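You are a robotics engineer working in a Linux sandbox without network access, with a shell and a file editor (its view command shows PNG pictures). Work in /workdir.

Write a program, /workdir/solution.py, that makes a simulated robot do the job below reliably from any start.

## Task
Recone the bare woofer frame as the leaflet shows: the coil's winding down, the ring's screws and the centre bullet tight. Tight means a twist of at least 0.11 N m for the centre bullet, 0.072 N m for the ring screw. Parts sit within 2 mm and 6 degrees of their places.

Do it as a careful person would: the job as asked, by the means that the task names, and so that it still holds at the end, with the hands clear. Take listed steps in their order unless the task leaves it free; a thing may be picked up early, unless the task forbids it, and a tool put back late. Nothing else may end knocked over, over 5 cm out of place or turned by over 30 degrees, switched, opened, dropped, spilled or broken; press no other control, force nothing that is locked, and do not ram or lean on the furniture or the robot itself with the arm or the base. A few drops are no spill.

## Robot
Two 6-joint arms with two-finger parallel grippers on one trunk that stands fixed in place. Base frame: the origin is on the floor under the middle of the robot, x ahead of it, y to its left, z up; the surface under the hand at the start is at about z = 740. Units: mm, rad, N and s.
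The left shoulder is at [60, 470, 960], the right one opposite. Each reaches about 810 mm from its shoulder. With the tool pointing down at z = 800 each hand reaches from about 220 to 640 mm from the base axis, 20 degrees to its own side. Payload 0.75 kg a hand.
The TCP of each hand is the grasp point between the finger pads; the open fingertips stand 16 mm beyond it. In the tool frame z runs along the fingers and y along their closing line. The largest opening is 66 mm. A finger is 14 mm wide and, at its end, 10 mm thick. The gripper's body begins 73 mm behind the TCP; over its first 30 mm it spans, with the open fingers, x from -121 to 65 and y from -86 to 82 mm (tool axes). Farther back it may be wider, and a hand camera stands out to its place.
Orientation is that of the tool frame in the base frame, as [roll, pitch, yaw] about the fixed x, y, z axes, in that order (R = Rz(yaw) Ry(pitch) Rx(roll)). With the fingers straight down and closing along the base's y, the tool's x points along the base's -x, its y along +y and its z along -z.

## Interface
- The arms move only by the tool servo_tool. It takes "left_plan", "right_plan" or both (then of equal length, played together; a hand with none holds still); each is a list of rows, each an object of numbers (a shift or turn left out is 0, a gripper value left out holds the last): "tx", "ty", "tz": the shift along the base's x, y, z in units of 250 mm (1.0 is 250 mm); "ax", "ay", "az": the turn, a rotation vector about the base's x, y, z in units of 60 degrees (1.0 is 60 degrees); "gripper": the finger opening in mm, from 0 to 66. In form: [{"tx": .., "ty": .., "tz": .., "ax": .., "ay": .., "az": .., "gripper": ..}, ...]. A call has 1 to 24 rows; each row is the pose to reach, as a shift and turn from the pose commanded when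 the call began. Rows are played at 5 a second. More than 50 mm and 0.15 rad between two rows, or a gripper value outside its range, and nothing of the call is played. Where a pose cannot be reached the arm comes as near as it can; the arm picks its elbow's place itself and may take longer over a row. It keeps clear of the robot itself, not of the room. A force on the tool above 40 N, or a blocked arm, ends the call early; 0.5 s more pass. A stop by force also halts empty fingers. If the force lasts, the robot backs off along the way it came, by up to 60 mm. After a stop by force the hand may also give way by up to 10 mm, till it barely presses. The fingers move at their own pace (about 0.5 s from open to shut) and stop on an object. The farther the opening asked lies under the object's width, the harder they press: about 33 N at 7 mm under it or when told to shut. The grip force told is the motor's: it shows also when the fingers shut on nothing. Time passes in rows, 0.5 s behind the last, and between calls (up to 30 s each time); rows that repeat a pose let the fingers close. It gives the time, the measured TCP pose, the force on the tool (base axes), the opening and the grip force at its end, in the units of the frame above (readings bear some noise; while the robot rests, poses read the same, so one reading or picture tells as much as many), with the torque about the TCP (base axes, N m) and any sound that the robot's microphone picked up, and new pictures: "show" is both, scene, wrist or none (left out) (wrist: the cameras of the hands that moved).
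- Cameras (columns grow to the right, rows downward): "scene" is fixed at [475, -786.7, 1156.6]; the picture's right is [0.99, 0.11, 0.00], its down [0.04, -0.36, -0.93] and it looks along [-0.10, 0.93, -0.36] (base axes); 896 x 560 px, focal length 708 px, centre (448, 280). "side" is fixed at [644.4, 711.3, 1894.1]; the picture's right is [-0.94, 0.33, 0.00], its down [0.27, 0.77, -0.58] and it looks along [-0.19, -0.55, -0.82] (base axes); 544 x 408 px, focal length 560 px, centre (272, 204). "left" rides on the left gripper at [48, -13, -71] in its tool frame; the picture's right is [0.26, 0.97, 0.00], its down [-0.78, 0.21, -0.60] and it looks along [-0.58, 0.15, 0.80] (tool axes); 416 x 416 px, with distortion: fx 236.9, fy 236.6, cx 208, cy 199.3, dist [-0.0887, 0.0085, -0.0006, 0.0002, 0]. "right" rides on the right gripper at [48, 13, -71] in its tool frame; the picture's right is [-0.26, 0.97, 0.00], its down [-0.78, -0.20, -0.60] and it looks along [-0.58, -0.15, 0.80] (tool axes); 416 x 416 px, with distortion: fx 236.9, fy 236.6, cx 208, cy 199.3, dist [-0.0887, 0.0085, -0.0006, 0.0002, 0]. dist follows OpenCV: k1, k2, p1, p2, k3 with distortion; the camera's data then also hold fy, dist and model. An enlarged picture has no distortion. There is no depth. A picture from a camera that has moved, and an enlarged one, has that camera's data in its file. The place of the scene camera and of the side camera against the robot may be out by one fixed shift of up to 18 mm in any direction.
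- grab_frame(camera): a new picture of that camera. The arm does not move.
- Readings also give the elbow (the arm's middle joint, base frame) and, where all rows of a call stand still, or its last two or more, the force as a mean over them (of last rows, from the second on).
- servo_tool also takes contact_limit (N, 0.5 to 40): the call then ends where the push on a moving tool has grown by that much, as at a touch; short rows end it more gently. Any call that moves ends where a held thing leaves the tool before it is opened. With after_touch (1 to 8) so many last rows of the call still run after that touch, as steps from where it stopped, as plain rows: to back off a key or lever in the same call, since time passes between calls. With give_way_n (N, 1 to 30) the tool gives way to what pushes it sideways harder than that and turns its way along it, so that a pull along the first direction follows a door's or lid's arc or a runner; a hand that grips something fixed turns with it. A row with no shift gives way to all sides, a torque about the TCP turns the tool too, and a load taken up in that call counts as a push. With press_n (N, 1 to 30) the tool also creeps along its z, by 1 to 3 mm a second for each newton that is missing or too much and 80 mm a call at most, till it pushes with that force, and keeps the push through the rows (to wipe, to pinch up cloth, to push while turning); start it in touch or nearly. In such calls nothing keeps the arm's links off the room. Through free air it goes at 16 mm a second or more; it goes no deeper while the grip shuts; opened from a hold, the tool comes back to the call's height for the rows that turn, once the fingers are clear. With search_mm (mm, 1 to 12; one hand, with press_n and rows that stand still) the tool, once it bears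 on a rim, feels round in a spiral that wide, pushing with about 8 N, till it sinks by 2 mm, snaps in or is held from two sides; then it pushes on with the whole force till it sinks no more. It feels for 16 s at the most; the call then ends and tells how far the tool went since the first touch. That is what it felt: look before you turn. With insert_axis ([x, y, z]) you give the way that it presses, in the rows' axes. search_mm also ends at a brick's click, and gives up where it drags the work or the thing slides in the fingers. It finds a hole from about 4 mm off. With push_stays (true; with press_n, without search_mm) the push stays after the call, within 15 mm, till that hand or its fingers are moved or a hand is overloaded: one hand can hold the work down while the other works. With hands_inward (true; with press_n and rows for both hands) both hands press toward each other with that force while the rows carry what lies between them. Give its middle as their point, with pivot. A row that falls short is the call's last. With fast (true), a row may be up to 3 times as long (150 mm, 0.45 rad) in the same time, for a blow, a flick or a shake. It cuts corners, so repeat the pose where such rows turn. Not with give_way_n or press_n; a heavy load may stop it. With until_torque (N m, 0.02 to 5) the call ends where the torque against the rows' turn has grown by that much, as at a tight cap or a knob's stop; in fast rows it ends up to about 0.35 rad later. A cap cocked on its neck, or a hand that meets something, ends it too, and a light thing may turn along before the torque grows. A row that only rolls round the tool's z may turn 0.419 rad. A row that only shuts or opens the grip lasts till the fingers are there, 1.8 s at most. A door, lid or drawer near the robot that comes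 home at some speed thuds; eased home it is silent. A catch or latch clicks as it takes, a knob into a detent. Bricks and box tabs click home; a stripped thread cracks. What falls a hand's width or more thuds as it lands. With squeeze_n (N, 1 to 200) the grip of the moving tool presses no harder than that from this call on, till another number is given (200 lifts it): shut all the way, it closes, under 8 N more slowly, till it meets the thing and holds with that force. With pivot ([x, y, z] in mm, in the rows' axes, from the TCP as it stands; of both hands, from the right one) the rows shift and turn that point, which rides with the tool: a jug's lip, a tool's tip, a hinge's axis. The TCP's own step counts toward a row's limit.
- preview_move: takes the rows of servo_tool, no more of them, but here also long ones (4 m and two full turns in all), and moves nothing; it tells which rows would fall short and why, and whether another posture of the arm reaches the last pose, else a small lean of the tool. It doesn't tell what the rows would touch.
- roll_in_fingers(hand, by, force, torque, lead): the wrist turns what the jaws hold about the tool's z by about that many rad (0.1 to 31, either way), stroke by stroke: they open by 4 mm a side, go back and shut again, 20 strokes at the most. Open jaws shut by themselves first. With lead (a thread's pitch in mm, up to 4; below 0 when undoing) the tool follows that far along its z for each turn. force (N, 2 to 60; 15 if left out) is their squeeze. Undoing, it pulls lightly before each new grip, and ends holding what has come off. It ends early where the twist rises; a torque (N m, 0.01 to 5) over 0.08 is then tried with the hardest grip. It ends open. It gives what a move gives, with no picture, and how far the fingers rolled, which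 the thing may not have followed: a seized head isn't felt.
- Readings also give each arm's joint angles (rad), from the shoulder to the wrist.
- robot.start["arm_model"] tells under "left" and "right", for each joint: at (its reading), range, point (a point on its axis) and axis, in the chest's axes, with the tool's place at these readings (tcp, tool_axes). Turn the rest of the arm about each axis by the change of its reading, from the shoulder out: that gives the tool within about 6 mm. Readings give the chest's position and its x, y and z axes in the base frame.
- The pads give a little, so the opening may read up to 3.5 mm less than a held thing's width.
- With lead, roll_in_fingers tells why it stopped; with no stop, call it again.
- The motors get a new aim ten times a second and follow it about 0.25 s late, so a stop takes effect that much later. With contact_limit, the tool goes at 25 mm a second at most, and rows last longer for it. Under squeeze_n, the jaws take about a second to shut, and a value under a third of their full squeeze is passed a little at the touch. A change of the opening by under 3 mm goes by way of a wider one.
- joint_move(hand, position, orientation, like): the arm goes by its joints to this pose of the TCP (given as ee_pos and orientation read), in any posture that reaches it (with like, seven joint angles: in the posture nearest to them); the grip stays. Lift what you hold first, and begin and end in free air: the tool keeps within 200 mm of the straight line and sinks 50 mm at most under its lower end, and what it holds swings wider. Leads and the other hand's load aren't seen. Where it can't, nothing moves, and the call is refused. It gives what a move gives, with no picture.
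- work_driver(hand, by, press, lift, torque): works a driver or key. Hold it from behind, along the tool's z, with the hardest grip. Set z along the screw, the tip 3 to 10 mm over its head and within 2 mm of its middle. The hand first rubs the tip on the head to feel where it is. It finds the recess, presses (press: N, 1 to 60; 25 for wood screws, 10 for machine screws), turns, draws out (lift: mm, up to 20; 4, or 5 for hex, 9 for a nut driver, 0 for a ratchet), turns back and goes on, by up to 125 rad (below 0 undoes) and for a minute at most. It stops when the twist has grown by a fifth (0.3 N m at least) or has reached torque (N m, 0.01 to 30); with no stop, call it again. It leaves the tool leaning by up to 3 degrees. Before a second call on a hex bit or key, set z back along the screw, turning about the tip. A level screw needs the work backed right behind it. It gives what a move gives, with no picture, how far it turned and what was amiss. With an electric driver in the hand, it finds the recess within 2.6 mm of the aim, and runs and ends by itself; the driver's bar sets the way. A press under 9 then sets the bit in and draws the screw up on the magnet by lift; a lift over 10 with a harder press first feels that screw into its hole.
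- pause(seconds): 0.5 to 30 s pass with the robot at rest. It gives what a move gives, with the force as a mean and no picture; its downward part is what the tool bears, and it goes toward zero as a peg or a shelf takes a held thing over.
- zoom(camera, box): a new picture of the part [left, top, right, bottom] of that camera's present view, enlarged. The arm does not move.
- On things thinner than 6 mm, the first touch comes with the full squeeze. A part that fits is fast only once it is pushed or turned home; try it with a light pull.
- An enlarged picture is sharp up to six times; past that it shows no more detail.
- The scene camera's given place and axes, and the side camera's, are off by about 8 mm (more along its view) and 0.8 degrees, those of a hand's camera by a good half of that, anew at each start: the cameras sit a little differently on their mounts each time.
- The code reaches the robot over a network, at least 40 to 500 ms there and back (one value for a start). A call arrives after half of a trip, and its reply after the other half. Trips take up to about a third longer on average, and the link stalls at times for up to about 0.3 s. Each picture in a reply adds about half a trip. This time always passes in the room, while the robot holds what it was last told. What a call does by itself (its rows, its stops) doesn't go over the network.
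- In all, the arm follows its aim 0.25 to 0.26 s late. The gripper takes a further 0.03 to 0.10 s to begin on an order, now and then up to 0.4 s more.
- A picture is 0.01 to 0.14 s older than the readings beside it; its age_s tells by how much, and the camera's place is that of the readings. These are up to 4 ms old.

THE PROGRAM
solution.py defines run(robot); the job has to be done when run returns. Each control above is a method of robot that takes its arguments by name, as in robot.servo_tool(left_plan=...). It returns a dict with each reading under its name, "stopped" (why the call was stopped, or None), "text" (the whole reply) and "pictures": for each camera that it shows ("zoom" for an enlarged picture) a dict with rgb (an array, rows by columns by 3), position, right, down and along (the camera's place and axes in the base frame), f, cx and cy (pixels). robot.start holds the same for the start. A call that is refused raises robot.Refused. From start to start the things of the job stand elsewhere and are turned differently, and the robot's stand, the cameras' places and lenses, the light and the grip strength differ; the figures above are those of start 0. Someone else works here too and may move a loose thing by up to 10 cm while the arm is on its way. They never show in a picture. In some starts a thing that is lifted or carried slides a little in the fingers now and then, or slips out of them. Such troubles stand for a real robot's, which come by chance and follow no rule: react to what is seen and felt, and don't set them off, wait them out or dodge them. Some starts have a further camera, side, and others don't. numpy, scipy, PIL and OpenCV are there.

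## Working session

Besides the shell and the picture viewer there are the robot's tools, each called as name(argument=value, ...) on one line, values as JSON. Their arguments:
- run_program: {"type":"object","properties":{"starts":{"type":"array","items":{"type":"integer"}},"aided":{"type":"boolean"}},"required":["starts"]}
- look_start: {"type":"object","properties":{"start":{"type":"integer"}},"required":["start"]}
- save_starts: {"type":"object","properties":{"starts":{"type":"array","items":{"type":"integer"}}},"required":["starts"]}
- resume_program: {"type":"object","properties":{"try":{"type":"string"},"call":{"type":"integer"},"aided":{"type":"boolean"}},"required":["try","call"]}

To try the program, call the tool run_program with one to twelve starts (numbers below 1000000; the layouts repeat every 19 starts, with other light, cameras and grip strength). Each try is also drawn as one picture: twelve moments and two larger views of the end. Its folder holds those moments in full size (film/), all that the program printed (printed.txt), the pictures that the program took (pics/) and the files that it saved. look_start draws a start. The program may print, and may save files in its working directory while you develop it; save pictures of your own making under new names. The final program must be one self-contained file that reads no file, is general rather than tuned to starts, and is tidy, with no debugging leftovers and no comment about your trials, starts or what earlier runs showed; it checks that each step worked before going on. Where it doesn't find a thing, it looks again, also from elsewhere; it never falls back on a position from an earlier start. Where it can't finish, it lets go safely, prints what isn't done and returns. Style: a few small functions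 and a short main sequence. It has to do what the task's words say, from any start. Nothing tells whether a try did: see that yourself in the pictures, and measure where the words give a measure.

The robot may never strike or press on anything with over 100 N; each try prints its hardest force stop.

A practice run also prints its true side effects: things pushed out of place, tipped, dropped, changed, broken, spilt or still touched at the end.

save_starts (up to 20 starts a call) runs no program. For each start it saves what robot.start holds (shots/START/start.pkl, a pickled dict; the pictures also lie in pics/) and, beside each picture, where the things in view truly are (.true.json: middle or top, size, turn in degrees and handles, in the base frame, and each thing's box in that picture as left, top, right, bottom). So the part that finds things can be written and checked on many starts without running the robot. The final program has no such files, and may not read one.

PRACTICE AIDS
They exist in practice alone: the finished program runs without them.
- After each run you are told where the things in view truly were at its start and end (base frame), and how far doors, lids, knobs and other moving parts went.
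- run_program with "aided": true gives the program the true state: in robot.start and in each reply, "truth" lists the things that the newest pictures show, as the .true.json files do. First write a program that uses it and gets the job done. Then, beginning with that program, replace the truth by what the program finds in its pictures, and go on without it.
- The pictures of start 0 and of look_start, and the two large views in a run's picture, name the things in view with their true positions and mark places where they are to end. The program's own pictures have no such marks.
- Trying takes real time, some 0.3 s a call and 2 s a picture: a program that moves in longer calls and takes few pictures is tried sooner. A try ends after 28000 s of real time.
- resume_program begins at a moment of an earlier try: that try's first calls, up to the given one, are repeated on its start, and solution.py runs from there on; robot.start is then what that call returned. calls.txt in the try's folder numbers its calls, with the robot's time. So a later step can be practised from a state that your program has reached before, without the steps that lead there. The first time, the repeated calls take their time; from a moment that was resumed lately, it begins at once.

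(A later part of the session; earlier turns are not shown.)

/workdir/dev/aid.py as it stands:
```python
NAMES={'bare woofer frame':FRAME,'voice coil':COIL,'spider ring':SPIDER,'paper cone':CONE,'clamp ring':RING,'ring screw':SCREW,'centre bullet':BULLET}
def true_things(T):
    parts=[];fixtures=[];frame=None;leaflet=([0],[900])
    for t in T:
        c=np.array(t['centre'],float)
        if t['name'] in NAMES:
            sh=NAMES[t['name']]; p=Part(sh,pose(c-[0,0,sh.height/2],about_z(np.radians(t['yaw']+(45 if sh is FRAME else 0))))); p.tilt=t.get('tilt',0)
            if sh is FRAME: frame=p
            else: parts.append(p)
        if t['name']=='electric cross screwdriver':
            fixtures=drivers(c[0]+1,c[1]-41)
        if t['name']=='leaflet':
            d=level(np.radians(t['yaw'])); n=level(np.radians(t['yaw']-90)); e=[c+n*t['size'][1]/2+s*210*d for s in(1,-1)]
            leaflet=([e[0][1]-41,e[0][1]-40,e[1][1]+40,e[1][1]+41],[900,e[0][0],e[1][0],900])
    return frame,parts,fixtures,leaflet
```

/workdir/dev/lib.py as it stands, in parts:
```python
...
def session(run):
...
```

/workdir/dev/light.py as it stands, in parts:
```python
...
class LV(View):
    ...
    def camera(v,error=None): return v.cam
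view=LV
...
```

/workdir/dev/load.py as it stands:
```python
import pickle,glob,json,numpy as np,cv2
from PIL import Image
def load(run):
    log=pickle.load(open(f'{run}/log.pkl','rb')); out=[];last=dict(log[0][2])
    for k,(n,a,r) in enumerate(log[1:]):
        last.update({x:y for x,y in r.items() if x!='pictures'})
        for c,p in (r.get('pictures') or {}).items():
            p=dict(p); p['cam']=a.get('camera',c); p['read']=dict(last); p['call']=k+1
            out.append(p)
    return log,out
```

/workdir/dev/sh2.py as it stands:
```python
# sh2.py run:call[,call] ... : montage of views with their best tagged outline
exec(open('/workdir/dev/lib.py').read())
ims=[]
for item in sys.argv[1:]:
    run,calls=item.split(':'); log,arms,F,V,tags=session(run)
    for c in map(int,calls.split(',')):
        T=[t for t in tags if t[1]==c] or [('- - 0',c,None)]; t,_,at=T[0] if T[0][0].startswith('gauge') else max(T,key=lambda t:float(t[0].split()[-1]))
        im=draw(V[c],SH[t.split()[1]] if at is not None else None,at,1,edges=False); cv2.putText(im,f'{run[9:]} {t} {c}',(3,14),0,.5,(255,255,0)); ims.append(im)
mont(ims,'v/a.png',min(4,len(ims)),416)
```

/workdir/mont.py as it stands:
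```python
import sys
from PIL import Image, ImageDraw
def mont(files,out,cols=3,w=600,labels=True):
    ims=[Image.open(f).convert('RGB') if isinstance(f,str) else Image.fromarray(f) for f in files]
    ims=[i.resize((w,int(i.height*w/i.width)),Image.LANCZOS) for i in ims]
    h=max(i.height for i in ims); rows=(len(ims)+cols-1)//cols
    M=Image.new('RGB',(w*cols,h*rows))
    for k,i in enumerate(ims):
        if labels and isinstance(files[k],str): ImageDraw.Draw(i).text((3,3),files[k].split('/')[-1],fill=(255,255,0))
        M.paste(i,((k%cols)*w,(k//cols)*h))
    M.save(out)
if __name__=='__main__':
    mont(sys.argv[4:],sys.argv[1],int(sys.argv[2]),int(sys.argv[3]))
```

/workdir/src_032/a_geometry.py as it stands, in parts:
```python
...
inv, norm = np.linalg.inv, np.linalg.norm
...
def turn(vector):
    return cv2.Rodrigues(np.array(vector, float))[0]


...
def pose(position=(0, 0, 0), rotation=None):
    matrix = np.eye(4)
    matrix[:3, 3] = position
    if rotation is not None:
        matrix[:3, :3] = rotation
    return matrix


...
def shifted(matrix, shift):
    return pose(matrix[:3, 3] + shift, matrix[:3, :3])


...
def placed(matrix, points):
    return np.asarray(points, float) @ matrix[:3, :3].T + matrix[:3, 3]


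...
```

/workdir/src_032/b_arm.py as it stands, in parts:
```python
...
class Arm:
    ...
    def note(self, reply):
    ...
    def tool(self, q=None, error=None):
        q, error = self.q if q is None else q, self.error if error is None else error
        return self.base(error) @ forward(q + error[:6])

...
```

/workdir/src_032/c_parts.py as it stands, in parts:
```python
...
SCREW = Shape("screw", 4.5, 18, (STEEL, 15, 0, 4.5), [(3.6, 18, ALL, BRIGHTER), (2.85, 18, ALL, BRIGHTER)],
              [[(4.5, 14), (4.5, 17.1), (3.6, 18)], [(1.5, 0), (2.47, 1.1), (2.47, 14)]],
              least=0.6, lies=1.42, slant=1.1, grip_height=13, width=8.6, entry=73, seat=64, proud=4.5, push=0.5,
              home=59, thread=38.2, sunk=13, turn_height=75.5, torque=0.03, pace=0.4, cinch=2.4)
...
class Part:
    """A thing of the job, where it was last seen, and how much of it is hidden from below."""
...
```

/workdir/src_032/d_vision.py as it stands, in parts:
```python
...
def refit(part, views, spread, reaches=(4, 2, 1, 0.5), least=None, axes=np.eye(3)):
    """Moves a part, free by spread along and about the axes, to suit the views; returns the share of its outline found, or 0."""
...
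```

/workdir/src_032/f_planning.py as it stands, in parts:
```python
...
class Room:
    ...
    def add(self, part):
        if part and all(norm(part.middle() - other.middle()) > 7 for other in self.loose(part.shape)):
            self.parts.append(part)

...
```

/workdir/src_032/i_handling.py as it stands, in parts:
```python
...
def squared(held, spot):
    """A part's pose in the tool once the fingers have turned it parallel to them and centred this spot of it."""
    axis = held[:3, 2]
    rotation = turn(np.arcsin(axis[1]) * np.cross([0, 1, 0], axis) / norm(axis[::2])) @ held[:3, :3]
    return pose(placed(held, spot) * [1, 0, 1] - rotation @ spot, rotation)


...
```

View /workdir/v/a.png

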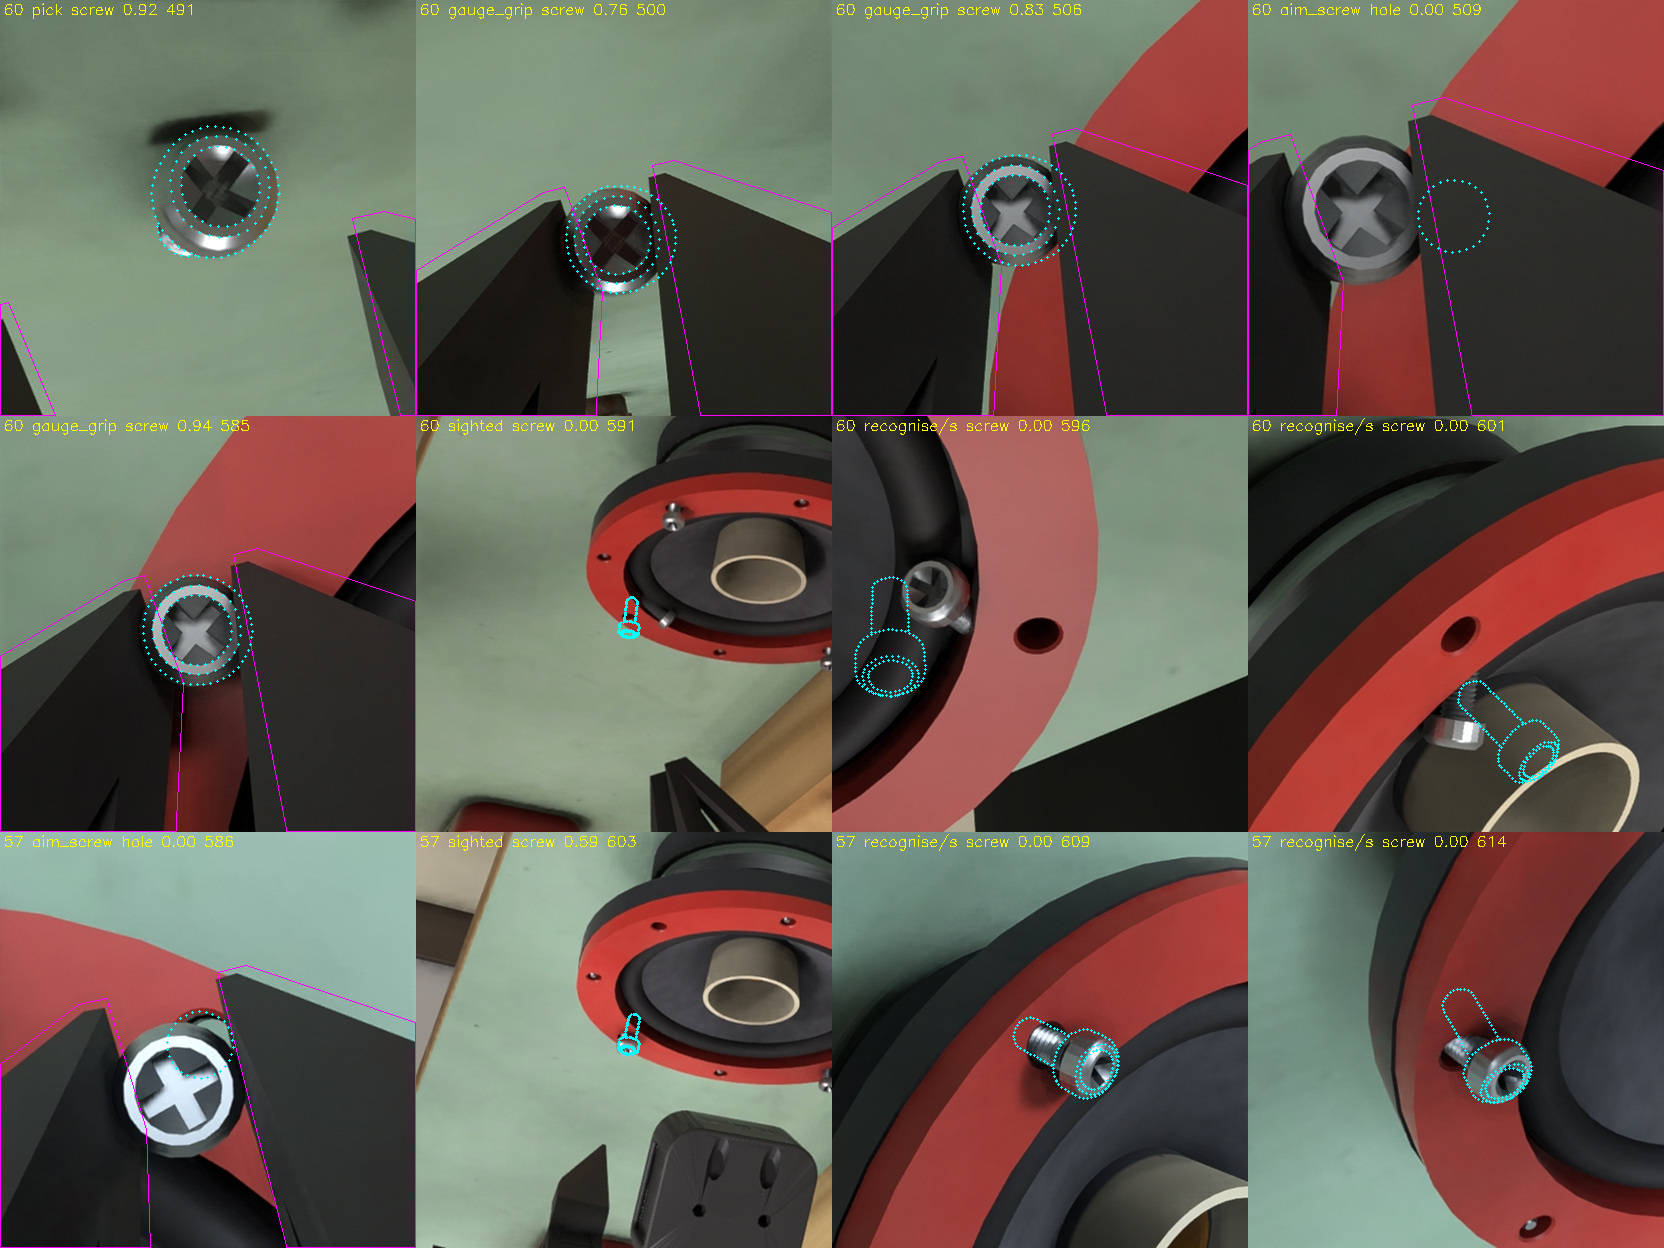

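```bash
cd /workdir && export OMP_NUM_THREADS=1 OPENBLAS_NUM_THREADS=1; cat > dev/q71.py <<'E'
exec(open('/workdir/dev/lib.py').read())
run=sys.argv[1]; log,arms,F,V,tags=session(run)
for c in map(int,sys.argv[2].split(',')):
    v=V[c]; T=v.arm.tool(v.q); t=[t for t in tags if t[1]==c][0]; h=inv(T)@t[2]
    tr=[x for x in log[c][2].get('truth',[]) if 'screw' in x['name'] and norm(np.array(x['centre'])-placed(t[2],[0,0,9]))<10]
    print(c,t[0],'axis in tool',h[:3,2],'head',placed(h,[0,0,15.5]),'world axis',t[2][:3,2],'tool y',T[:3,1],tr[:1])
E
python3 dev/q71.py 032_start60 391,489,491,500,506,508,585; python3 dev/sh2.py 032_start60:381,386,391,489
```

```text
391 recognise/s screw 0.75 axis in tool [ 0.78  0.52 -0.36] head [-68.32 -13.37  69.47] world axis [-0.04  0.98  0.18] tool y [ 0.82  0.57 -0.05] [{'name': 'ring screw', 'centre': [443.0, -297.0, 743.0], 'size': [9.0, 9.0, 18.0], 'yaw': -167.0, 'tilt': 80, 'foot_top_z': [736.0, 751.0]}]
489 pick screw 0.90 axis in tool [ 0.46  0.33 -0.82] head [18.17  1.65 73.66] world axis [-0.04  0.98  0.18] tool y [0.92 0.38 0.01] [{'name': 'ring screw', 'centre': [443.0, -297.0, 743.0], 'size': [9.0, 9.0, 18.0], 'yaw': -167.0, 'tilt': 80, 'foot_top_z': [736.0, 751.0]}]
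491 pick screw 0.92 axis in tool [ 0.47  0.34 -0.82] head [ 6.12  1.04 32.83] world axis [-0.04  0.98  0.18] tool y [0.92 0.39 0.01] [{'name': 'ring screw', 'centre': [443.0, -297.0, 743.0], 'size': [9.0, 9.0, 18.0], 'yaw': -167.0, 'tilt': 80, 'foot_top_z': [736.0, 751.0]}]
500 gauge_grip screw 0.76 axis in tool [ 0.47  0.01 -0.88] head [ 4.75  0.28 12.  ] world axis [-0.37  0.91  0.21] tool y [0.92 0.38 0.01] [{'name': 'ring screw', 'centre': [445.0, -295.0, 775.0], 'size': [9.0, 9.0, 18.0], 'yaw': -167.0, 'tilt': 79, 'foot_top_z': [767.0, 783.0]}]
506 gauge_grip screw 0.83 axis in tool [ 0.49  0.02 -0.87] head [ 4.66  0.15 12.18] world axis [-0.04 -0.01  1.  ] tool y [-0.08  1.    0.02] [{'name': 'ring screw', 'centre': [354.0, -93.0, 859.0], 'size': [9.0, 9.0, 18.0], 'yaw': -46.0, 'tilt': 17, 'foot_top_z': [849.0, 870.0]}]
508 gauge_grip screw 0.84 axis in tool [ 0.48  0.03 -0.88] head [ 4.64  0.1  12.24] world axis [0.01 0.01 1.  ] tool y [-0.08  1.    0.01] [{'name': 'ring screw', 'centre': [354.0, -92.0, 845.0], 'size': [9.0, 9.0, 18.0], 'yaw': -45.0, 'tilt': 18, 'foot_top_z': [835.0, 856.0]}]
585 gauge_grip screw 0.94 axis in tool [ 0.48  0.12 -0.87] head [ 4.48 -0.24 12.56] world axis [-0.    0.01  1.  ] tool y [-0.03  0.99  0.11] [{'name': 'ring screw', 'centre': [354.0, -88.0, 815.0], 'size': [9.0, 9.0, 18.0], 'yaw': -50.0, 'tilt': 10, 'foot_top_z': [805.0, 825.0]}]
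```

View /workdir/v/a.png

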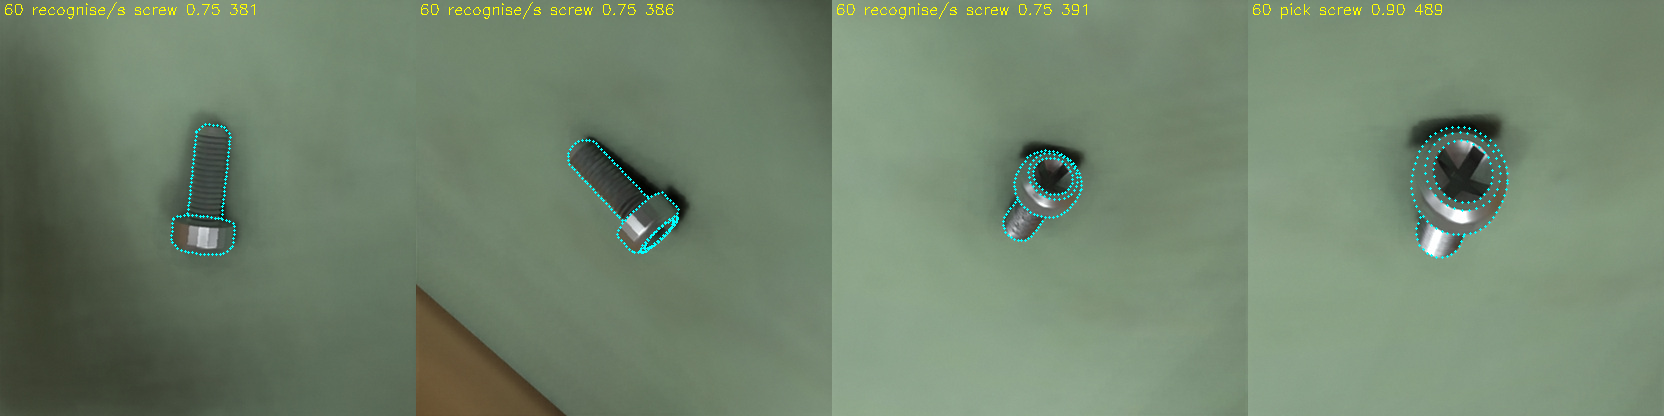

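```bash
cd /workdir && grep -n "^> plan\|^< plan\|^< sighted\|TROUBLE\|< examine s" runs/032_start68/out.txt | cut -c1-140 | sed -n 12,60p; echo; grep -n "^> plan\|^< plan\|^< sighted\|TROUBLE\|< examine s" runs/032_start66/out.txt | cut -c1-140 | sed -n 10,60p
```

```text
286:< sighted ring [340.2  54.7 809.4] t0
287:> plan 345 t 485.3 w 706 cpu 42
288:< plan right screw [ 299.  -240.5  749. ] t0 tilt 0 span 336 place 2
337:< sighted screw [291.2  11.  812.9] t1
338:> plan 387 t 532.1 w 791 cpu 48
339:< plan left screw [483.5 194.5 749. ] t0 tilt 0 span 510 place 1
388:< sighted screw [296.  106.4 812.7] t1
389:> plan 432 t 589.0 w 893 cpu 53
390:< plan right screw [537.5  -3.5 749. ] t0 tilt 32 span 559 place 0
394:< TROUBLE pick the screw is no longer under the hand
426:> plan 543 t 829.5 w 1172 cpu 81
427:< plan left screw [444.5  67.  749. ] t0 tilt 0 span 560 place 0
477:< sighted screw [395.3  99.7 813.4] t1
508:< examine screw [395.2  99.7 812.9] t0
527:< examine screw [564.3 -78.3 743.4] t80
528:> plan 757 t 1254.0 w 1676 cpu 140
529:< TROUBLE plan no arm can take the screw to its place
548:< examine screw [564.4 -78.  744. ] t81
549:> plan 821 t 1423.9 w 1903 cpu 214
550:< TROUBLE plan no arm can take the screw to its place
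575:< examine screw [564.1 -78.1 744. ] t81
576:> plan 903 t 1628.6 w 2163 cpu 286
577:< TROUBLE plan no arm can take the screw to its place
621:< examine screw [563.6 -78.  744. ] t79
622:> plan 1055 t 1986.9 w 2583 cpu 379
623:< TROUBLE plan no arm can take the screw to its place
679:< examine screw [564.6 -78.4 743.4] t80
680:> plan 1240 t 2427.5 w 3106 cpu 488
681:< TROUBLE plan no arm can take the screw to its place

167:> plan 247 t 385.7 w 490 cpu 35
168:< plan right ring [ 396.6 -255.5  744. ] t0 tilt 0 span 420 place 0
238:< sighted ring [374.3 -16.1 816.6] t0
239:> plan 319 t 471.6 w 635 cpu 43
240:< plan right ring [374.3 -16.1 816.6] t0 tilt 0 span 550 place 0
279:< sighted ring [371.6 -20.7 809.1] t0
280:> plan 355 t 511.4 w 705 cpu 46
281:< plan right screw [ 335. -134.  749.] t0 tilt 0 span 438 place 0
285:< TROUBLE pick the screw is no longer under the hand
292:< examine screw [ 310.8 -110.1  743.3] t80
293:> plan 396 t 588.9 w 795 cpu 56
294:< plan left screw [494.  73. 749.] t0 tilt 8 span 566 place 2
343:< sighted screw [322.9  25.7 812.7] t0
344:> plan 443 t 651.9 w 898 cpu 62
345:< plan left screw [600.5 229.  749. ] t0 tilt 8 span 565 place 1
393:< sighted screw [418.8  27.  813.6] t0
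394:> plan 483 t 694.2 w 972 cpu 67
395:< plan right screw [ 378.5 -122.   749. ] t0 tilt 15 span 448 place 1
446:< sighted screw [324.  -65.7 812.8] t0
447:> plan 532 t 756.4 w 1109 cpu 71
448:< plan right screw [ 310.8 -110.1  743.3] t80 tilt 100 span 377 place screw [ 289.9 -289.9  743.7] t81
473:> plan 561 t 802.5 w 1177 cpu 78
474:< plan right screw [ 289.9 -289.9  743.7] t81 tilt 30 span 326 place 0
523:< sighted screw [420.7 -66.3 812.4] t1
607:< sighted screw [324.5 -65.8 807.6] t1
686:< sighted screw [325.9  31.3 808. ] t1
766:< sighted screw [420.7 -68.  807.9] t1
853:< sighted screw [425.1  30.2 808.5] t1
854:> plan 1000 t 1449.4 w 2882 cpu 91
855:< plan left bullet [531.5  38.5 777. ] t0 tilt 24 span 556 place 0
907:< sighted bullet [376.3 -14.6 808.9] t4
908:> plan 1059 t 1527.9 w 2997 cpu 97
909:< plan right bullet [376.3 -14.6 808.9] t4 tilt 0 span 549 place 0
1004:< sighted bullet [378.8 -10.6 808.5] t0
1068:< sighted bullet [378.7 -10.9 804.8] t2
```

```bash
cd /workdir && export OMP_NUM_THREADS=1 OPENBLAS_NUM_THREADS=1; cat dev/light.py; cat dev/q53.py; for s in 57 60 67 68 73 59 64 65 66 69 72 75; do echo -n "$s: "; awk '/fit gauge_grip screw/{t=$NF} /fit aim_screw/{h=$(NF-4); if($0~/0\. 0\. 0\.\] 0\.0/)h="nohole"; else h=""; printf "%s %s", t, h} /approach insert/&&t{n++; if(n%2==0)printf " [%s] | ", $3} /^> pick/{t=""; n=0}' runs/032_start$s/out.txt; echo; done
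```

```text
exec(open('/workdir/dev/lib.py').read())
S=pickle.load(open('/workdir/dev/steel3.pkl','rb'))
class LV(View):
    def __init__(v,s):
        v.f,v.middle,v.cam,v.tool=s['f'],s['middle'],s['cam'],s['tool']; v.rgb=cv2.imdecode(np.frombuffer(s['jpg'],np.uint8),1)[...,::-1].copy()
        v.colours=np.log(cv2.GaussianBlur(v.rgb.astype(np.float32),(0,0),.7)+10)
        for side in(-1,1): v.blank(placed(v.tool,finger_points(s['opening'],side)))
    def camera(v,error=None): return v.cam
view=LV
def fullview(s):
    v=LV(s); g=v.colours[(abs(v.colours@GREENER-.2)<.14)&(v.colours@BLUER>-.2)]; v.bench=np.median(g,axis=0); return v
# q53 run: held part (truth, less the frame's offset) in the tool frame; only sudden changes
exec(open('/workdir/dev/lib.py').read())
for run in sys.argv[1:]:
  log,arms,F,V,tags=session(run); last=None; seen=set()
  t,c,at=[t for t in tags if t[0].startswith('watch_woofer')][0]; off=np.r_[(truth(log,'frame')[0]['centre']-at[:3,3])[:2],0]
  for t,c,at in tags:
    if not t.startswith('gauge_grip') or c in seen: continue
    seen.add(c); p=V.P[c]; a=arms[p['cam']]; a.note(p['read']); T=a.tool(); sh=SH[t.split()[1]]
    if a.opening>50: continue
    tr=[x for x in log[c][2].get('truth',[]) if NAMES.get(x['name']) is sh]
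    if not tr: continue
    x=min(tr,key=lambda x:norm(x['centre']-T[:3,3])); m=placed(inv(T),x['centre']-off); fit=placed(inv(T)@at,sh.height/2*UP); d=T[:3,:3]@(m-fit)
    if abs(d[2])>2.6 or norm(d)>4.5: print(run[9:],c,t[11:],'true',m.round(1),'tilt',x.get('tilt',0),'true-fit tool',(m-fit).round(1),'world',d.round(1),'hand tilt %.0f'%np.degrees(np.arccos(-T[2,2])),'open',a.opening)
57: t5  [7.93] | t6  [-1.08] | t0  [-0.45] | t3 nohole [1.3] | t1  [-0.65] | 
60: t3  [-0.97] | t0  [-0.71] | t1  [0.17] | t18 nohole [8.43] | t16 nohole [8.7] | t15 nohole [7.99] | t14 nohole [7.87] | t12 nohole [1.37] | 
67: t1  [-1.12] | t3  [-2.36] | t6  [0.04] | t1  [-1.66] | 
68: t0  [-0.52] | t0  [-0.62] | t0  [-0.33] | 
73: t2  [-1.31] | t1  [-2.33] | t0  [-0.03] | t0  [-1.02] | 
59: t1  [7.72] | t0  [-1.48] | t0  [-0.73] | t1 nohole [8.73] | t0 nohole [8.57] | t1 nohole [8.26] | t1 nohole [-0.73] | t0  [-0.47] | 
64: t1  [-0.66] | t1  [-2.36] | t1  [-0.84] | t1  [8.67] | t1  [-1.02] | 
65: t1  [-0.82] | t8  [8.06] | t2 nohole [-0.99] | t0  [-0.85] | t0  [-1.19] | 
66: t0  [-1.62] | t0  [-0.29] | t3 nohole [-0.59] | t0 nohole [-0.64] | 
69: t0  [-0.66] | t1  [-0.54] | t0  [-0.62] | t1 nohole [1.88] | 
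72: t0  [-0.9] | t1  [-0.43] | t0  [8.33] | t1  [-0.88] | t1 nohole [0.18] | 
75: t1  [-2.13] | t0  [-1.05] | t0  [-0.89] | t0  [-0.65] | 
```

```bash
cd /workdir && export OMP_NUM_THREADS=1 OPENBLAS_NUM_THREADS=1; cat > dev/mkgauge.py <<'E'
# per screw pick: pose before the grip, tool at the grip, and the gauge views with truth
exec(open('/workdir/dev/lib.py').read())
out=[]
for run in sys.argv[1:]:
    log,arms,F,V,tags=session(run); cur=None; seen=set()
    for t,c,at in tags:
        if t.startswith('pick screw'): cur=dict(run=run,before=at,pick=c,views=[]); continue
        if t.startswith('pick'): cur=None
        if cur is None or not t.startswith('gauge_grip screw') or c in seen: continue
        seen.add(c); p=V.P[c]; a=arms[p['cam']]
        if not cur['views']:
            g=[i for i in range(cur['pick'],c) if log[i][1].get('squeeze_n')][-1]; a.note(log[g][2]); cur['grip']=a.tool(); out.append(cur)
        v=V[c]; a.note(p['read']); T=a.tool(v.q)
        tr=[x for x in log[c][2].get('truth',[]) if 'screw' in x['name'] and 'ring' in x['name']]
        x=min(tr,key=lambda x:norm(x['centre']-T[:3,3])) if tr else None
        cur['views'].append(dict(f=v.f,middle=v.middle,cam=v.camera(),tool=T,jpg=p['jpg'],opening=v.opening,call=c,truth=x,fit=at)); del V[c]; del p['rgb']
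pickle.dump(out,open('dev/gauge.pkl','wb')); print(len(out))
E
python3 dev/mkgauge.py $(cd runs; ls -d 032_*)
cat > dev/q72.py <<'E'
exec(open('/workdir/dev/light.py').read())
D=pickle.load(open('dev/gauge.pkl','rb'))
def pivoted(held):
    head=placed(held,[0,0,15.5]); tip=held[:3,3]; R=turn(np.cross(head-tip,head*[1,0,1]-tip)/15.5**2)@held[:3,:3]
    return pose(head*[1,0,1]-R@[0,0,15.5],R)
tilt=lambda at:np.degrees(np.arccos(min(1,at[2,2])))
res={}
for name,prior,spread in (('old',lambda h:squared(h,[0,0,13]),[1.5,.6,.5,.02,.06,0]),('sq wide',lambda h:squared(h,[0,0,13]),[1.5,.6,.5,.06,.06,0]),('pivot',pivoted,[1.5,.6,.5,.02,.06,0]),('pivot wide',pivoted,[1.5,.6,.5,.06,.06,0]),('keep wide',lambda h:shifted(h,-placed(h,[0,0,15.5])*[0,1,0]),[1.5,.6,.5,.06,.06,0])):
    E=[]
    for d in D:
        held=prior(inv(d['grip'])@d['before']); row=[]
        for s in d['views'][:3]:
            p=Part(SCREW,s['tool']@held); q=refit(p,[view(s)],np.array(spread),axes=s['tool'][:3,:3]); held=inv(s['tool'])@p.at
            row.append((tilt(p.at),s['truth'].get('tilt',0) if s['truth'] else np.nan,q,np.degrees(np.arcsin(held[1,2]))))
        E.append(row)
    res[name]=E; e=np.array([r[-1][0]-r[-1][1] for r in E]); print(name,'rms',np.sqrt(np.nanmean(e**2)).round(2),'share',np.mean([r[-1][2] for r in E]).round(2))
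for i,d in enumerate(D):
    h=inv(d['grip'])@d['before']
    print(d['run'][9:],d['pick'],'y0 %.1f lean %3.0f'%(placed(h,[0,0,15.5])[1],np.degrees(np.arctan2(-h[0,2],-h[2,2]))),'true',res['old'][i][-1][1],' | '.join('%.0f (%.0f) %.2f'%(res[k][i][-1][0],res[k][i][-1][3],res[k][i][-1][2]) for k in res))
E
python3 dev/q72.py
```

```text
48
old rms 2.83 share 0.9
sq wide rms 2.4 share 0.9
pivot rms 1.01 share 0.9
pivot wide rms 1.0 share 0.9
keep wide rms 0.92 share 0.91
57 463 y0 1.8 lean  -0 true 5 3 (-3) 0.80 | 1 (1) 0.79 | 5 (-5) 0.92 | 5 (-5) 0.93 | 4 (-4) 0.85
57 524 y0 1.1 lean  17 true 0 0 (-5) 0.94 | 0 (-5) 0.94 | 0 (-5) 0.94 | 0 (-5) 0.95 | 0 (-5) 0.94
57 568 y0 -1.6 lean -30 true 3 1 (3) 1.00 | 2 (4) 1.00 | 4 (6) 1.00 | 5 (6) 1.00 | 3 (4) 1.00
57 720 y0 0.4 lean  32 true 1 0 (-2) 0.96 | 0 (-2) 0.95 | 1 (-2) 0.92 | 0 (-2) 0.91 | 0 (-2) 0.96
59 378 y0 0.5 lean  -0 true 1 0 (-2) 0.81 | 0 (-2) 0.81 | 0 (-2) 0.80 | 0 (-2) 0.81 | 0 (-2) 0.80
59 435 y0 -0.6 lean   8 true 0 0 (2) 0.86 | 0 (2) 0.86 | 0 (2) 0.85 | 0 (2) 0.85 | 0 (2) 0.85
59 480 y0 -0.1 lean -15 true 1 1 (-0) 0.90 | 1 (-0) 0.90 | 1 (-0) 0.90 | 1 (-0) 0.90 | 1 (-0) 0.90
59 578 y0 -0.9 lean  16 true 0 0 (-1) 0.83 | 0 (-1) 0.83 | 5 (4) 0.67 | 5 (4) 0.67 | 0 (-1) 0.83
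60 309 y0 1.5 lean  -0 true 3 1 (-1) 0.75 | 1 (-2) 0.74 | 4 (-5) 0.83 | 4 (-5) 0.83 | 4 (-5) 0.81
60 400 y0 0.0 lean  16 true 0 0 (-1) 0.94 | 0 (-1) 0.94 | 0 (-1) 0.94 | 0 (-1) 0.94 | 0 (-1) 0.94
60 441 y0 -0.2 lean  32 true 1 1 (0) 0.91 | 1 (0) 0.92 | 1 (0) 0.92 | 1 (0) 0.92 | 1 (0) 0.92
60 491 y0 1.0 lean -30 true 18 1 (1) 0.81 | 4 (4) 0.83 | 16 (17) 0.86 | 16 (17) 0.86 | 19 (19) 0.87
64 295 y0 -0.4 lean  -0 true 1 0 (1) 0.92 | 0 (1) 0.92 | 0 (1) 0.92 | 0 (1) 0.92 | 0 (1) 0.92
64 340 y0 1.7 lean   0 true 1 1 (-2) 0.91 | 1 (-2) 0.91 | 1 (-2) 0.90 | 1 (-2) 0.90 | 1 (-2) 0.91
64 383 y0 -0.2 lean   8 true 1 0 (-1) 0.94 | 0 (-1) 0.94 | 0 (-1) 0.94 | 0 (-1) 0.94 | 0 (-1) 0.94
64 428 y0 0.6 lean  24 true 1 1 (-2) 0.97 | 1 (-2) 0.97 | 1 (-2) 0.96 | 1 (-2) 0.96 | 1 (-2) 0.97
65 307 y0 -1.0 lean   0 true 1 1 (2) 0.89 | 1 (2) 0.89 | 1 (2) 0.90 | 1 (2) 0.90 | 1 (2) 0.90
65 351 y0 2.6 lean  -0 true 8 2 (-2) 0.73 | 8 (-8) 0.92 | 8 (-8) 0.89 | 8 (-8) 0.88 | 8 (-8) 0.93
65 410 y0 0.4 lean   8 true 0 1 (-1) 0.93 | 1 (-1) 0.93 | 1 (-1) 0.94 | 1 (-1) 0.94 | 1 (-1) 0.93
65 456 y0 -1.0 lean  -0 true 0 0 (1) 0.87 | 0 (1) 0.87 | 1 (2) 0.74 | 0 (1) 0.82 | 0 (1) 0.87
66 405 y0 0.4 lean   8 true 0 0 (-2) 0.90 | 0 (-2) 0.90 | 0 (-2) 0.91 | 0 (-2) 0.93 | 0 (-2) 0.93
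66 447 y0 -0.7 lean   8 true 0 0 (1) 0.97 | 0 (1) 0.97 | 0 (1) 0.96 | 0 (1) 0.96 | 0 (1) 0.97
66 492 y0 1.0 lean -15 true 3 1 (-2) 0.88 | 1 (-2) 0.90 | 2 (-4) 0.89 | 2 (-4) 0.89 | 1 (-3) 0.92
66 537 y0 0.8 lean 100 true 79 80 (0) 0.70 | 80 (1) 0.79 | 78 (-3) 0.67 | 79 (-3) 0.63 | 80 (1) 0.74
66 568 y0 -0.1 lean -30 true 0 1 (2) 0.97 | 1 (2) 0.95 | 1 (2) 0.95 | 1 (2) 0.96 | 1 (2) 0.95
67 607 y0 1.0 lean   0 true 1 1 (-1) 0.96 | 1 (-1) 0.96 | 1 (-1) 0.96 | 1 (-1) 0.95 | 1 (-1) 0.96
67 652 y0 1.1 lean  -0 true 3 1 (-2) 0.74 | 2 (-4) 0.81 | 2 (-4) 0.88 | 2 (-4) 0.88 | 2 (-4) 0.84
67 698 y0 1.7 lean   8 true 6 1 (0) 0.84 | 1 (0) 0.83 | 5 (-5) 0.96 | 5 (-5) 0.96 | 1 (0) 0.86
67 742 y0 0.0 lean  16 true 1 1 (-1) 0.95 | 1 (-1) 0.95 | 1 (-1) 0.95 | 1 (-1) 0.95 | 1 (-1) 0.95
68 350 y0 -0.6 lean  -0 true 0 0 (1) 0.86 | 0 (1) 0.86 | 0 (1) 0.86 | 0 (1) 0.88 | 0 (1) 0.85
68 395 y0 0.4 lean  -0 true 0 0 (0) 0.87 | 0 (0) 0.85 | 0 (0) 0.86 | 0 (0) 0.86 | 0 (0) 0.86
68 549 y0 0.4 lean  -0 true 0 0 (1) 0.91 | 0 (1) 0.91 | 0 (1) 0.92 | 0 (1) 0.91 | 0 (1) 0.91
69 492 y0 0.8 lean   0 true 0 0 (-2) 0.90 | 0 (-2) 0.91 | 0 (-2) 0.90 | 0 (-2) 0.91 | 0 (-2) 0.91
69 536 y0 0.2 lean  24 true 1 1 (0) 0.98 | 1 (0) 0.98 | 1 (0) 0.98 | 1 (0) 0.98 | 1 (0) 0.98
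69 580 y0 -0.1 lean  16 true 0 0 (-1) 0.98 | 0 (-1) 0.97 | 0 (-1) 0.98 | 0 (-1) 0.98 | 0 (-1) 0.98
69 622 y0 1.9 lean -30 true 1 1 (-2) 1.00 | 1 (-2) 1.00 | 3 (-4) 1.00 | 1 (-2) 1.00 | 1 (-2) 1.00
72 443 y0 -0.7 lean  -0 true 0 0 (2) 0.88 | 0 (2) 0.88 | 0 (2) 0.88 | 0 (2) 0.88 | 0 (2) 0.88
72 489 y0 -0.1 lean  16 true 1 1 (0) 0.97 | 1 (0) 0.97 | 1 (0) 0.96 | 1 (0) 0.97 | 1 (0) 0.97
72 535 y0 -0.3 lean  24 true 0 0 (2) 0.92 | 0 (2) 0.92 | 0 (2) 0.93 | 0 (2) 0.93 | 0 (2) 0.92
72 598 y0 1.1 lean -30 true 1 1 (-1) 0.96 | 1 (-1) 0.96 | 2 (-3) 0.99 | 2 (-2) 0.99 | 1 (-1) 0.96
73 313 y0 0.3 lean  -0 true 2 2 (-2) 0.93 | 2 (-2) 0.93 | 2 (-2) 0.93 | 2 (-2) 0.90 | 2 (-2) 0.93
73 358 y0 0.8 lean   0 true 1 1 (-2) 0.93 | 1 (-2) 0.93 | 1 (-2) 0.93 | 1 (-2) 0.93 | 1 (-2) 0.93
73 406 y0 1.7 lean   0 true 0 0 (-1) 0.78 | 0 (-1) 0.78 | 3 (-4) 0.67 | 3 (-4) 0.69 | 0 (-1) 0.80
73 450 y0 0.3 lean  16 true 0 0 (-1) 0.95 | 0 (-1) 0.95 | 0 (-1) 0.96 | 0 (-1) 0.96 | 0 (-1) 0.95
75 300 y0 -0.5 lean  -0 true 1 1 (1) 0.81 | 5 (-3) 0.72 | 1 (1) 0.80 | 1 (1) 0.81 | 3 (-1) 0.70
75 343 y0 0.0 lean   8 true 0 0 (1) 0.94 | 0 (1) 0.96 | 0 (1) 0.96 | 0 (1) 0.96 | 0 (1) 0.94
75 387 y0 -0.7 lean  16 true 0 0 (2) 0.93 | 0 (2) 0.94 | 0 (2) 0.90 | 0 (2) 0.90 | 0 (2) 0.92
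75 435 y0 -0.0 lean  16 true 0 0 (-0) 0.98 | 0 (-0) 0.98 | 0 (-0) 0.98 | 0 (-0) 0.98 | 0 (-0) 0.98
```

```bash
cd /workdir && cat dev/mock.py | head -80; cat dev/e21.py
```

```text
# kinematic dry run of the whole program with vision replaced by the truth
import sys,pickle,glob,time
for f in sorted(glob.glob('/workdir/src/*.py'))+['/workdir/dev/aid.py']: exec(compile(open(f).read(),f,'exec'))
np.set_printoptions(precision=2,suppress=True,linewidth=200)
LAY=pickle.load(open('/workdir/dev/layouts.pkl','rb'))
class Mock:
    Refused=KeyError
    def __init__(s,k):
        s.start=pickle.load(open(f'/workdir/shots/{k}/start.pkl','rb')); s.r=dict(s.start); s.clock=0; s.calls=0; s.worst=(0,''); s.span=0; s.turned=0; s.q={}
        s.T={n:pose(s.r[n+'_ee_pos'],Rotation.from_euler('xyz',s.r[n+'_orientation']).as_matrix()) for n in('left','right')}
        for n in s.T: s.r[n+'_wrist_force']=[0,0,0]; s.r[n+'_moment']=np.zeros(3)
        s.frame,s.parts,s.fix,s.leaf=true_things(LAY[k])
    def out(s,stopped=None):
        for a in ROOM.arms:
            n=a.name; qc=backward(shifted(s.T[n],-a.shoulder)); q=s.q[n]=np.clip(s.q.get(n,qc),qc-LEAD_UP,qc+LEAD_DOWN); T=shifted(forward(q),a.shoulder)
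            w=np.linalg.solve(jacobian(q).T,np.r_[-(qc-q)[:5]/JOINT_GIVE[:5],0]); s.r[n+'_wrist_force']=w[:3]*1000; s.r[n+'_moment']=w[3:]+np.cross(HAND*T[:3,2],w[:3])
            s.r[n+'_ee_pos']=T[:3,3].copy(); s.r[n+'_orientation']=Rotation.from_matrix(T[:3,:3]).as_euler('xyz')
        s.calls+=1; return dict(s.r,stopped=stopped)
    def joint_move(s,**k): s.T[k['hand']]=pose(k['position'],Rotation.from_euler('xyz',k['orientation']).as_matrix()); return s.out()
    def servo_tool(s,**k):
        n='left' if 'left_plan' in k else 'right'; rows=k[n+'_plan']; assert 0<len(rows)<=24; T0=P=s.T[n]; s.clock+=.2*len(rows)+.8; a=[a for a in ROOM.arms if a.name==n][0]
        if 'until_torque' in k and s.turned>3: return s.out('torque')
        for r in rows:
            T=nudged(T0,np.array([r[x] for x in('tx','ty','tz','ax','ay','az')])*ROW_UNITS); g=gap(P,T)
            pure=norm(np.cross(g[3:],P[:3,2]))<1e-3 and norm(g[:3])<1e-6
            assert norm(g[:3])<=50 and norm(g[3:])<=(.419 if pure else .15),(g,sys._getframe(2).f_code.co_name); P=T
            if 'until_torque' in k: s.turned+=norm(g[3:])
            if 'gripper' in r: s.r[n+'_gripper_width']=r['gripper'] or WIDTH[0]-.7
            s.span=max(s.span,a.span(T)); qc=backward(shifted(T,-a.shoulder)); s.q[n]=np.clip(s.q.get(n,qc),qc-LEAD_UP,qc+LEAD_DOWN)
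            if r is rows[-1] or len(rows)>3:
                posts=np.array(s.fix+[p.post() for p in s.parts if p is not CUR[0] and p.at is not None]+([s.frame.post()] if norm(T[:2,3]-s.frame.at[:2,3])>110 or T[2,3]>880 else []))
                pts=hand_points(a,T,s.r[n+'_gripper_width']); keep=ROOM.leaflet; ROOM.leaflet=s.leaf
                c=ROOM.crowding(pts,posts,10); ROOM.leaflet=keep
                if c>s.worst[0]: s.worst=(float(round(c,2)),CUR[0] and CUR[0].shape.name,[f.f_code.co_name for f in(sys._getframe(3),sys._getframe(4))],T[:3,3].round())
        s.T[n]=P; return s.out()
class View:
    def __init__(s,arm,box): s.arm=arm; arm.robot.clock+=.5
    def blank(s,p): pass
def refit(part,*a,**k): return 1.
settle=refit
def hole_angle(*a): return 0.
def upend(*a): return False
SIGHTS=[]
def sight(arm,room): SIGHTS.append(arm.name[0])
def adjust(*a): pass
_cal=calibrate
def calibrate(room,n,d):
    try: _cal(room,n,d)
    except Trouble as t: assert 'agree' in str(t),t
def find(shape,views,count=1,**k): return [Part(FRAME,R.frame.at)] if shape is FRAME else [p for p in R.parts if p.shape is shape and p.at[2,2]>.9][:count]
def spots(views,shape,fallen=False): return [np.r_[p.middle()[:2],BENCH] for p in R.parts if p.shape is shape and p not in ROOM.parts]
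def recognise(shape,poses,views,sunk=0):
    P=[p for p in R.parts if p.shape is shape and norm((p.middle()-poses[0][:3,3])[:2])<10]; return P[0] if P else None
def find_drivers(v): return R.fix
def find_leaflet(v): return R.leaf
def find_free_spots(v):
    S=PLAN[60:190:25, 180:570:25].reshape(-1,3)+BENCH*UP; posts=np.array(R.fix+[p.post() for p in R.parts+[R.frame]])
    return [s for s in S if not ROOM.crowding(s[None],posts,40)]
WIDTH=[0];CUR=[None]
_room=Room.__init__
def _ri(s,r):
    global ROOM; ROOM=s; _room(s,r)
Room.__init__=_ri
_plan=plan
def plan(room,parts,places):
    arm,part,grip,w=_plan(room,parts,places); WIDTH[0]=part.shape.width; CUR[0]=part
    c=easiest(arm,room,part,grip)[0]; c2=easiest(arm,room,w if isinstance(w,Part) else Part(part.shape,room.woofer.at@places[w]),inv(squared(inv(grip),placed(grip,TIP))),parts)[0]; O.extend(['SKEW']*int(abs(grip[2,1])>.1))
    O.append(f"{part.shape.name[:3]}{'_'*int(part.at[2,2]<.9)} {arm.name[0]} t{np.degrees(np.arccos(-grip[2,2])):.0f}{'y%.0f'%np.degrees(heading((part.at@grip)[:3,2]))*int(c>1)} {c:.1f}+{c2:.1f}{' RELAY'*isinstance(w,Part)}"); return arm,part,grip,w
_pick=pick
def pick(arm,room,part,grip): _pick(arm,room,part,grip); R.parts.remove(part)
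_sd=set_down
def set_down(arm,room,part): CUR[0]=part; _sd(arm,room,part); R.parts.append(part)
_ts=take_stance
def take_stance(room,part):
    WIDTH[0]=part.shape.width; R.turned=0; R.end=part.shape.thread
    arm,tool,sweep=_ts(room,part); O.append(f"[{arm.name[0]} {sweep:.1f} t{np.degrees(np.arccos(min(1,-arm.tool()[2,2]))):.0f} s{arm.span(arm.tool()):.0f}]"); return arm,tool,sweep
_dn=draw_near
def draw_near(room,part): WIDTH[0]=RING.width; was=room.woofer.at; _dn(room,part); R.frame.at=room.woofer.at; WIDTH[0]=part.shape.width; O.append(f'DRAW {norm(gap(was,room.woofer.at)[:3]):.0f}')
def topple(R,k):
    rng=np.random.default_rng(k)
# descent controllers, in free air over the frame
def job(R):
    room=Room(R); room.woofer,room.parts,room.fixtures,room.leaflet=true_things(pickle.load(open('/workdir/dev/layouts.pkl','rb'))[min(range(19),key=lambda k:norm(np.array([t for t in LAY[k] if t['name']=='bare woofer frame'][0]['centre'])-[t for t in R.start['truth'] if t['name']=='bare woofer frame'][0]['centre']))])
    rng=np.random.default_rng(int(abs(R.start['left_ee_pos'][0])*100)); D=[]
    for arm in room.arms:
        for rep in range(3):
            spot=placed(room.woofer.at,INSERTS[rng.integers(4)]*rng.integers(2)+105*UP); O=[]
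            for _ in range(60):
                T=pose(spot,hand_down(rng.uniform(-3.14,3.14),rng.uniform(0,.4)))
                c=max(arm.awkwardness(T),arm.awkwardness(shifted(T,55*UP)))+room.crowding(hand_points(arm,T,20),room.posts([room.woofer])); O.append((c+rng.random()*.05,T))
            c,Gl=min(O,key=lambda o:o[0])
            if c>.8: continue
            travel(arm,room,shifted(Gl,60*UP))
            for v in rng.permutation(list('0ABCDF')):
                gain=rng.choice([.35,.6,.85]); P=[]; rec=lambda:P.append(np.r_[gap(Gl,arm.tool()),arm.lag,arm.q])
                if v=='0':
                    arm.move(shifted(Gl,14*UP),pace=15); rec()
                    for count in range(14):
                        miss=gap(arm.tool(),shifted(Gl,2*UP))
                        if norm(miss[:2])<.4+.1*max(0,count-6) and miss[2]>-.6 or miss[2]>1: break
                        arm.correct(shifted(Gl,2*UP),-.5*miss[2]*(miss[2]<-.6)); rec()
                    while P[-1][2]>1: arm.correct(Gl,2.5,gain=.3); rec()
                else:
                    s,n={'A':(8,5),'B':(12,4),'C':(5,6),'D':(6,5),'F':(8,5)}[v]; arm.move(shifted(Gl,(s*n-2)*UP),pace=15); rec(); led=np.zeros(6)
                    for left in range(n,0,-1):
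                        miss=gap(arm.tool(),Gl); sink=-miss[2]/left
                        if v=='D': arm.correct(Gl,sink,gain=gain)
                        else:
                            step=miss*[gain,gain,1/left,.3,.3,.3]
                            if v=='F':
                                tr=np.linalg.solve(jacobian(arm.q),step); new=lead(tr*4)*[1,0,0,1,0,0]*.7; step=step+jacobian(arm.q)@(new-led); led=new
                            arm.play([step/2,step])
                        rec()
                D.append((v,gain,heading(Gl[:3,3]-arm.shoulder),arm.span(Gl),np.array(P))); say(v,gain,P[-1][:3])
                arm.move(shifted(Gl,60*UP))
    pickle.dump(D,open('D.pkl','wb'))
LAY=pickle.load(open('/workdir/dev/layouts.pkl','rb'))
def run(robot): recorded(robot,job)
```

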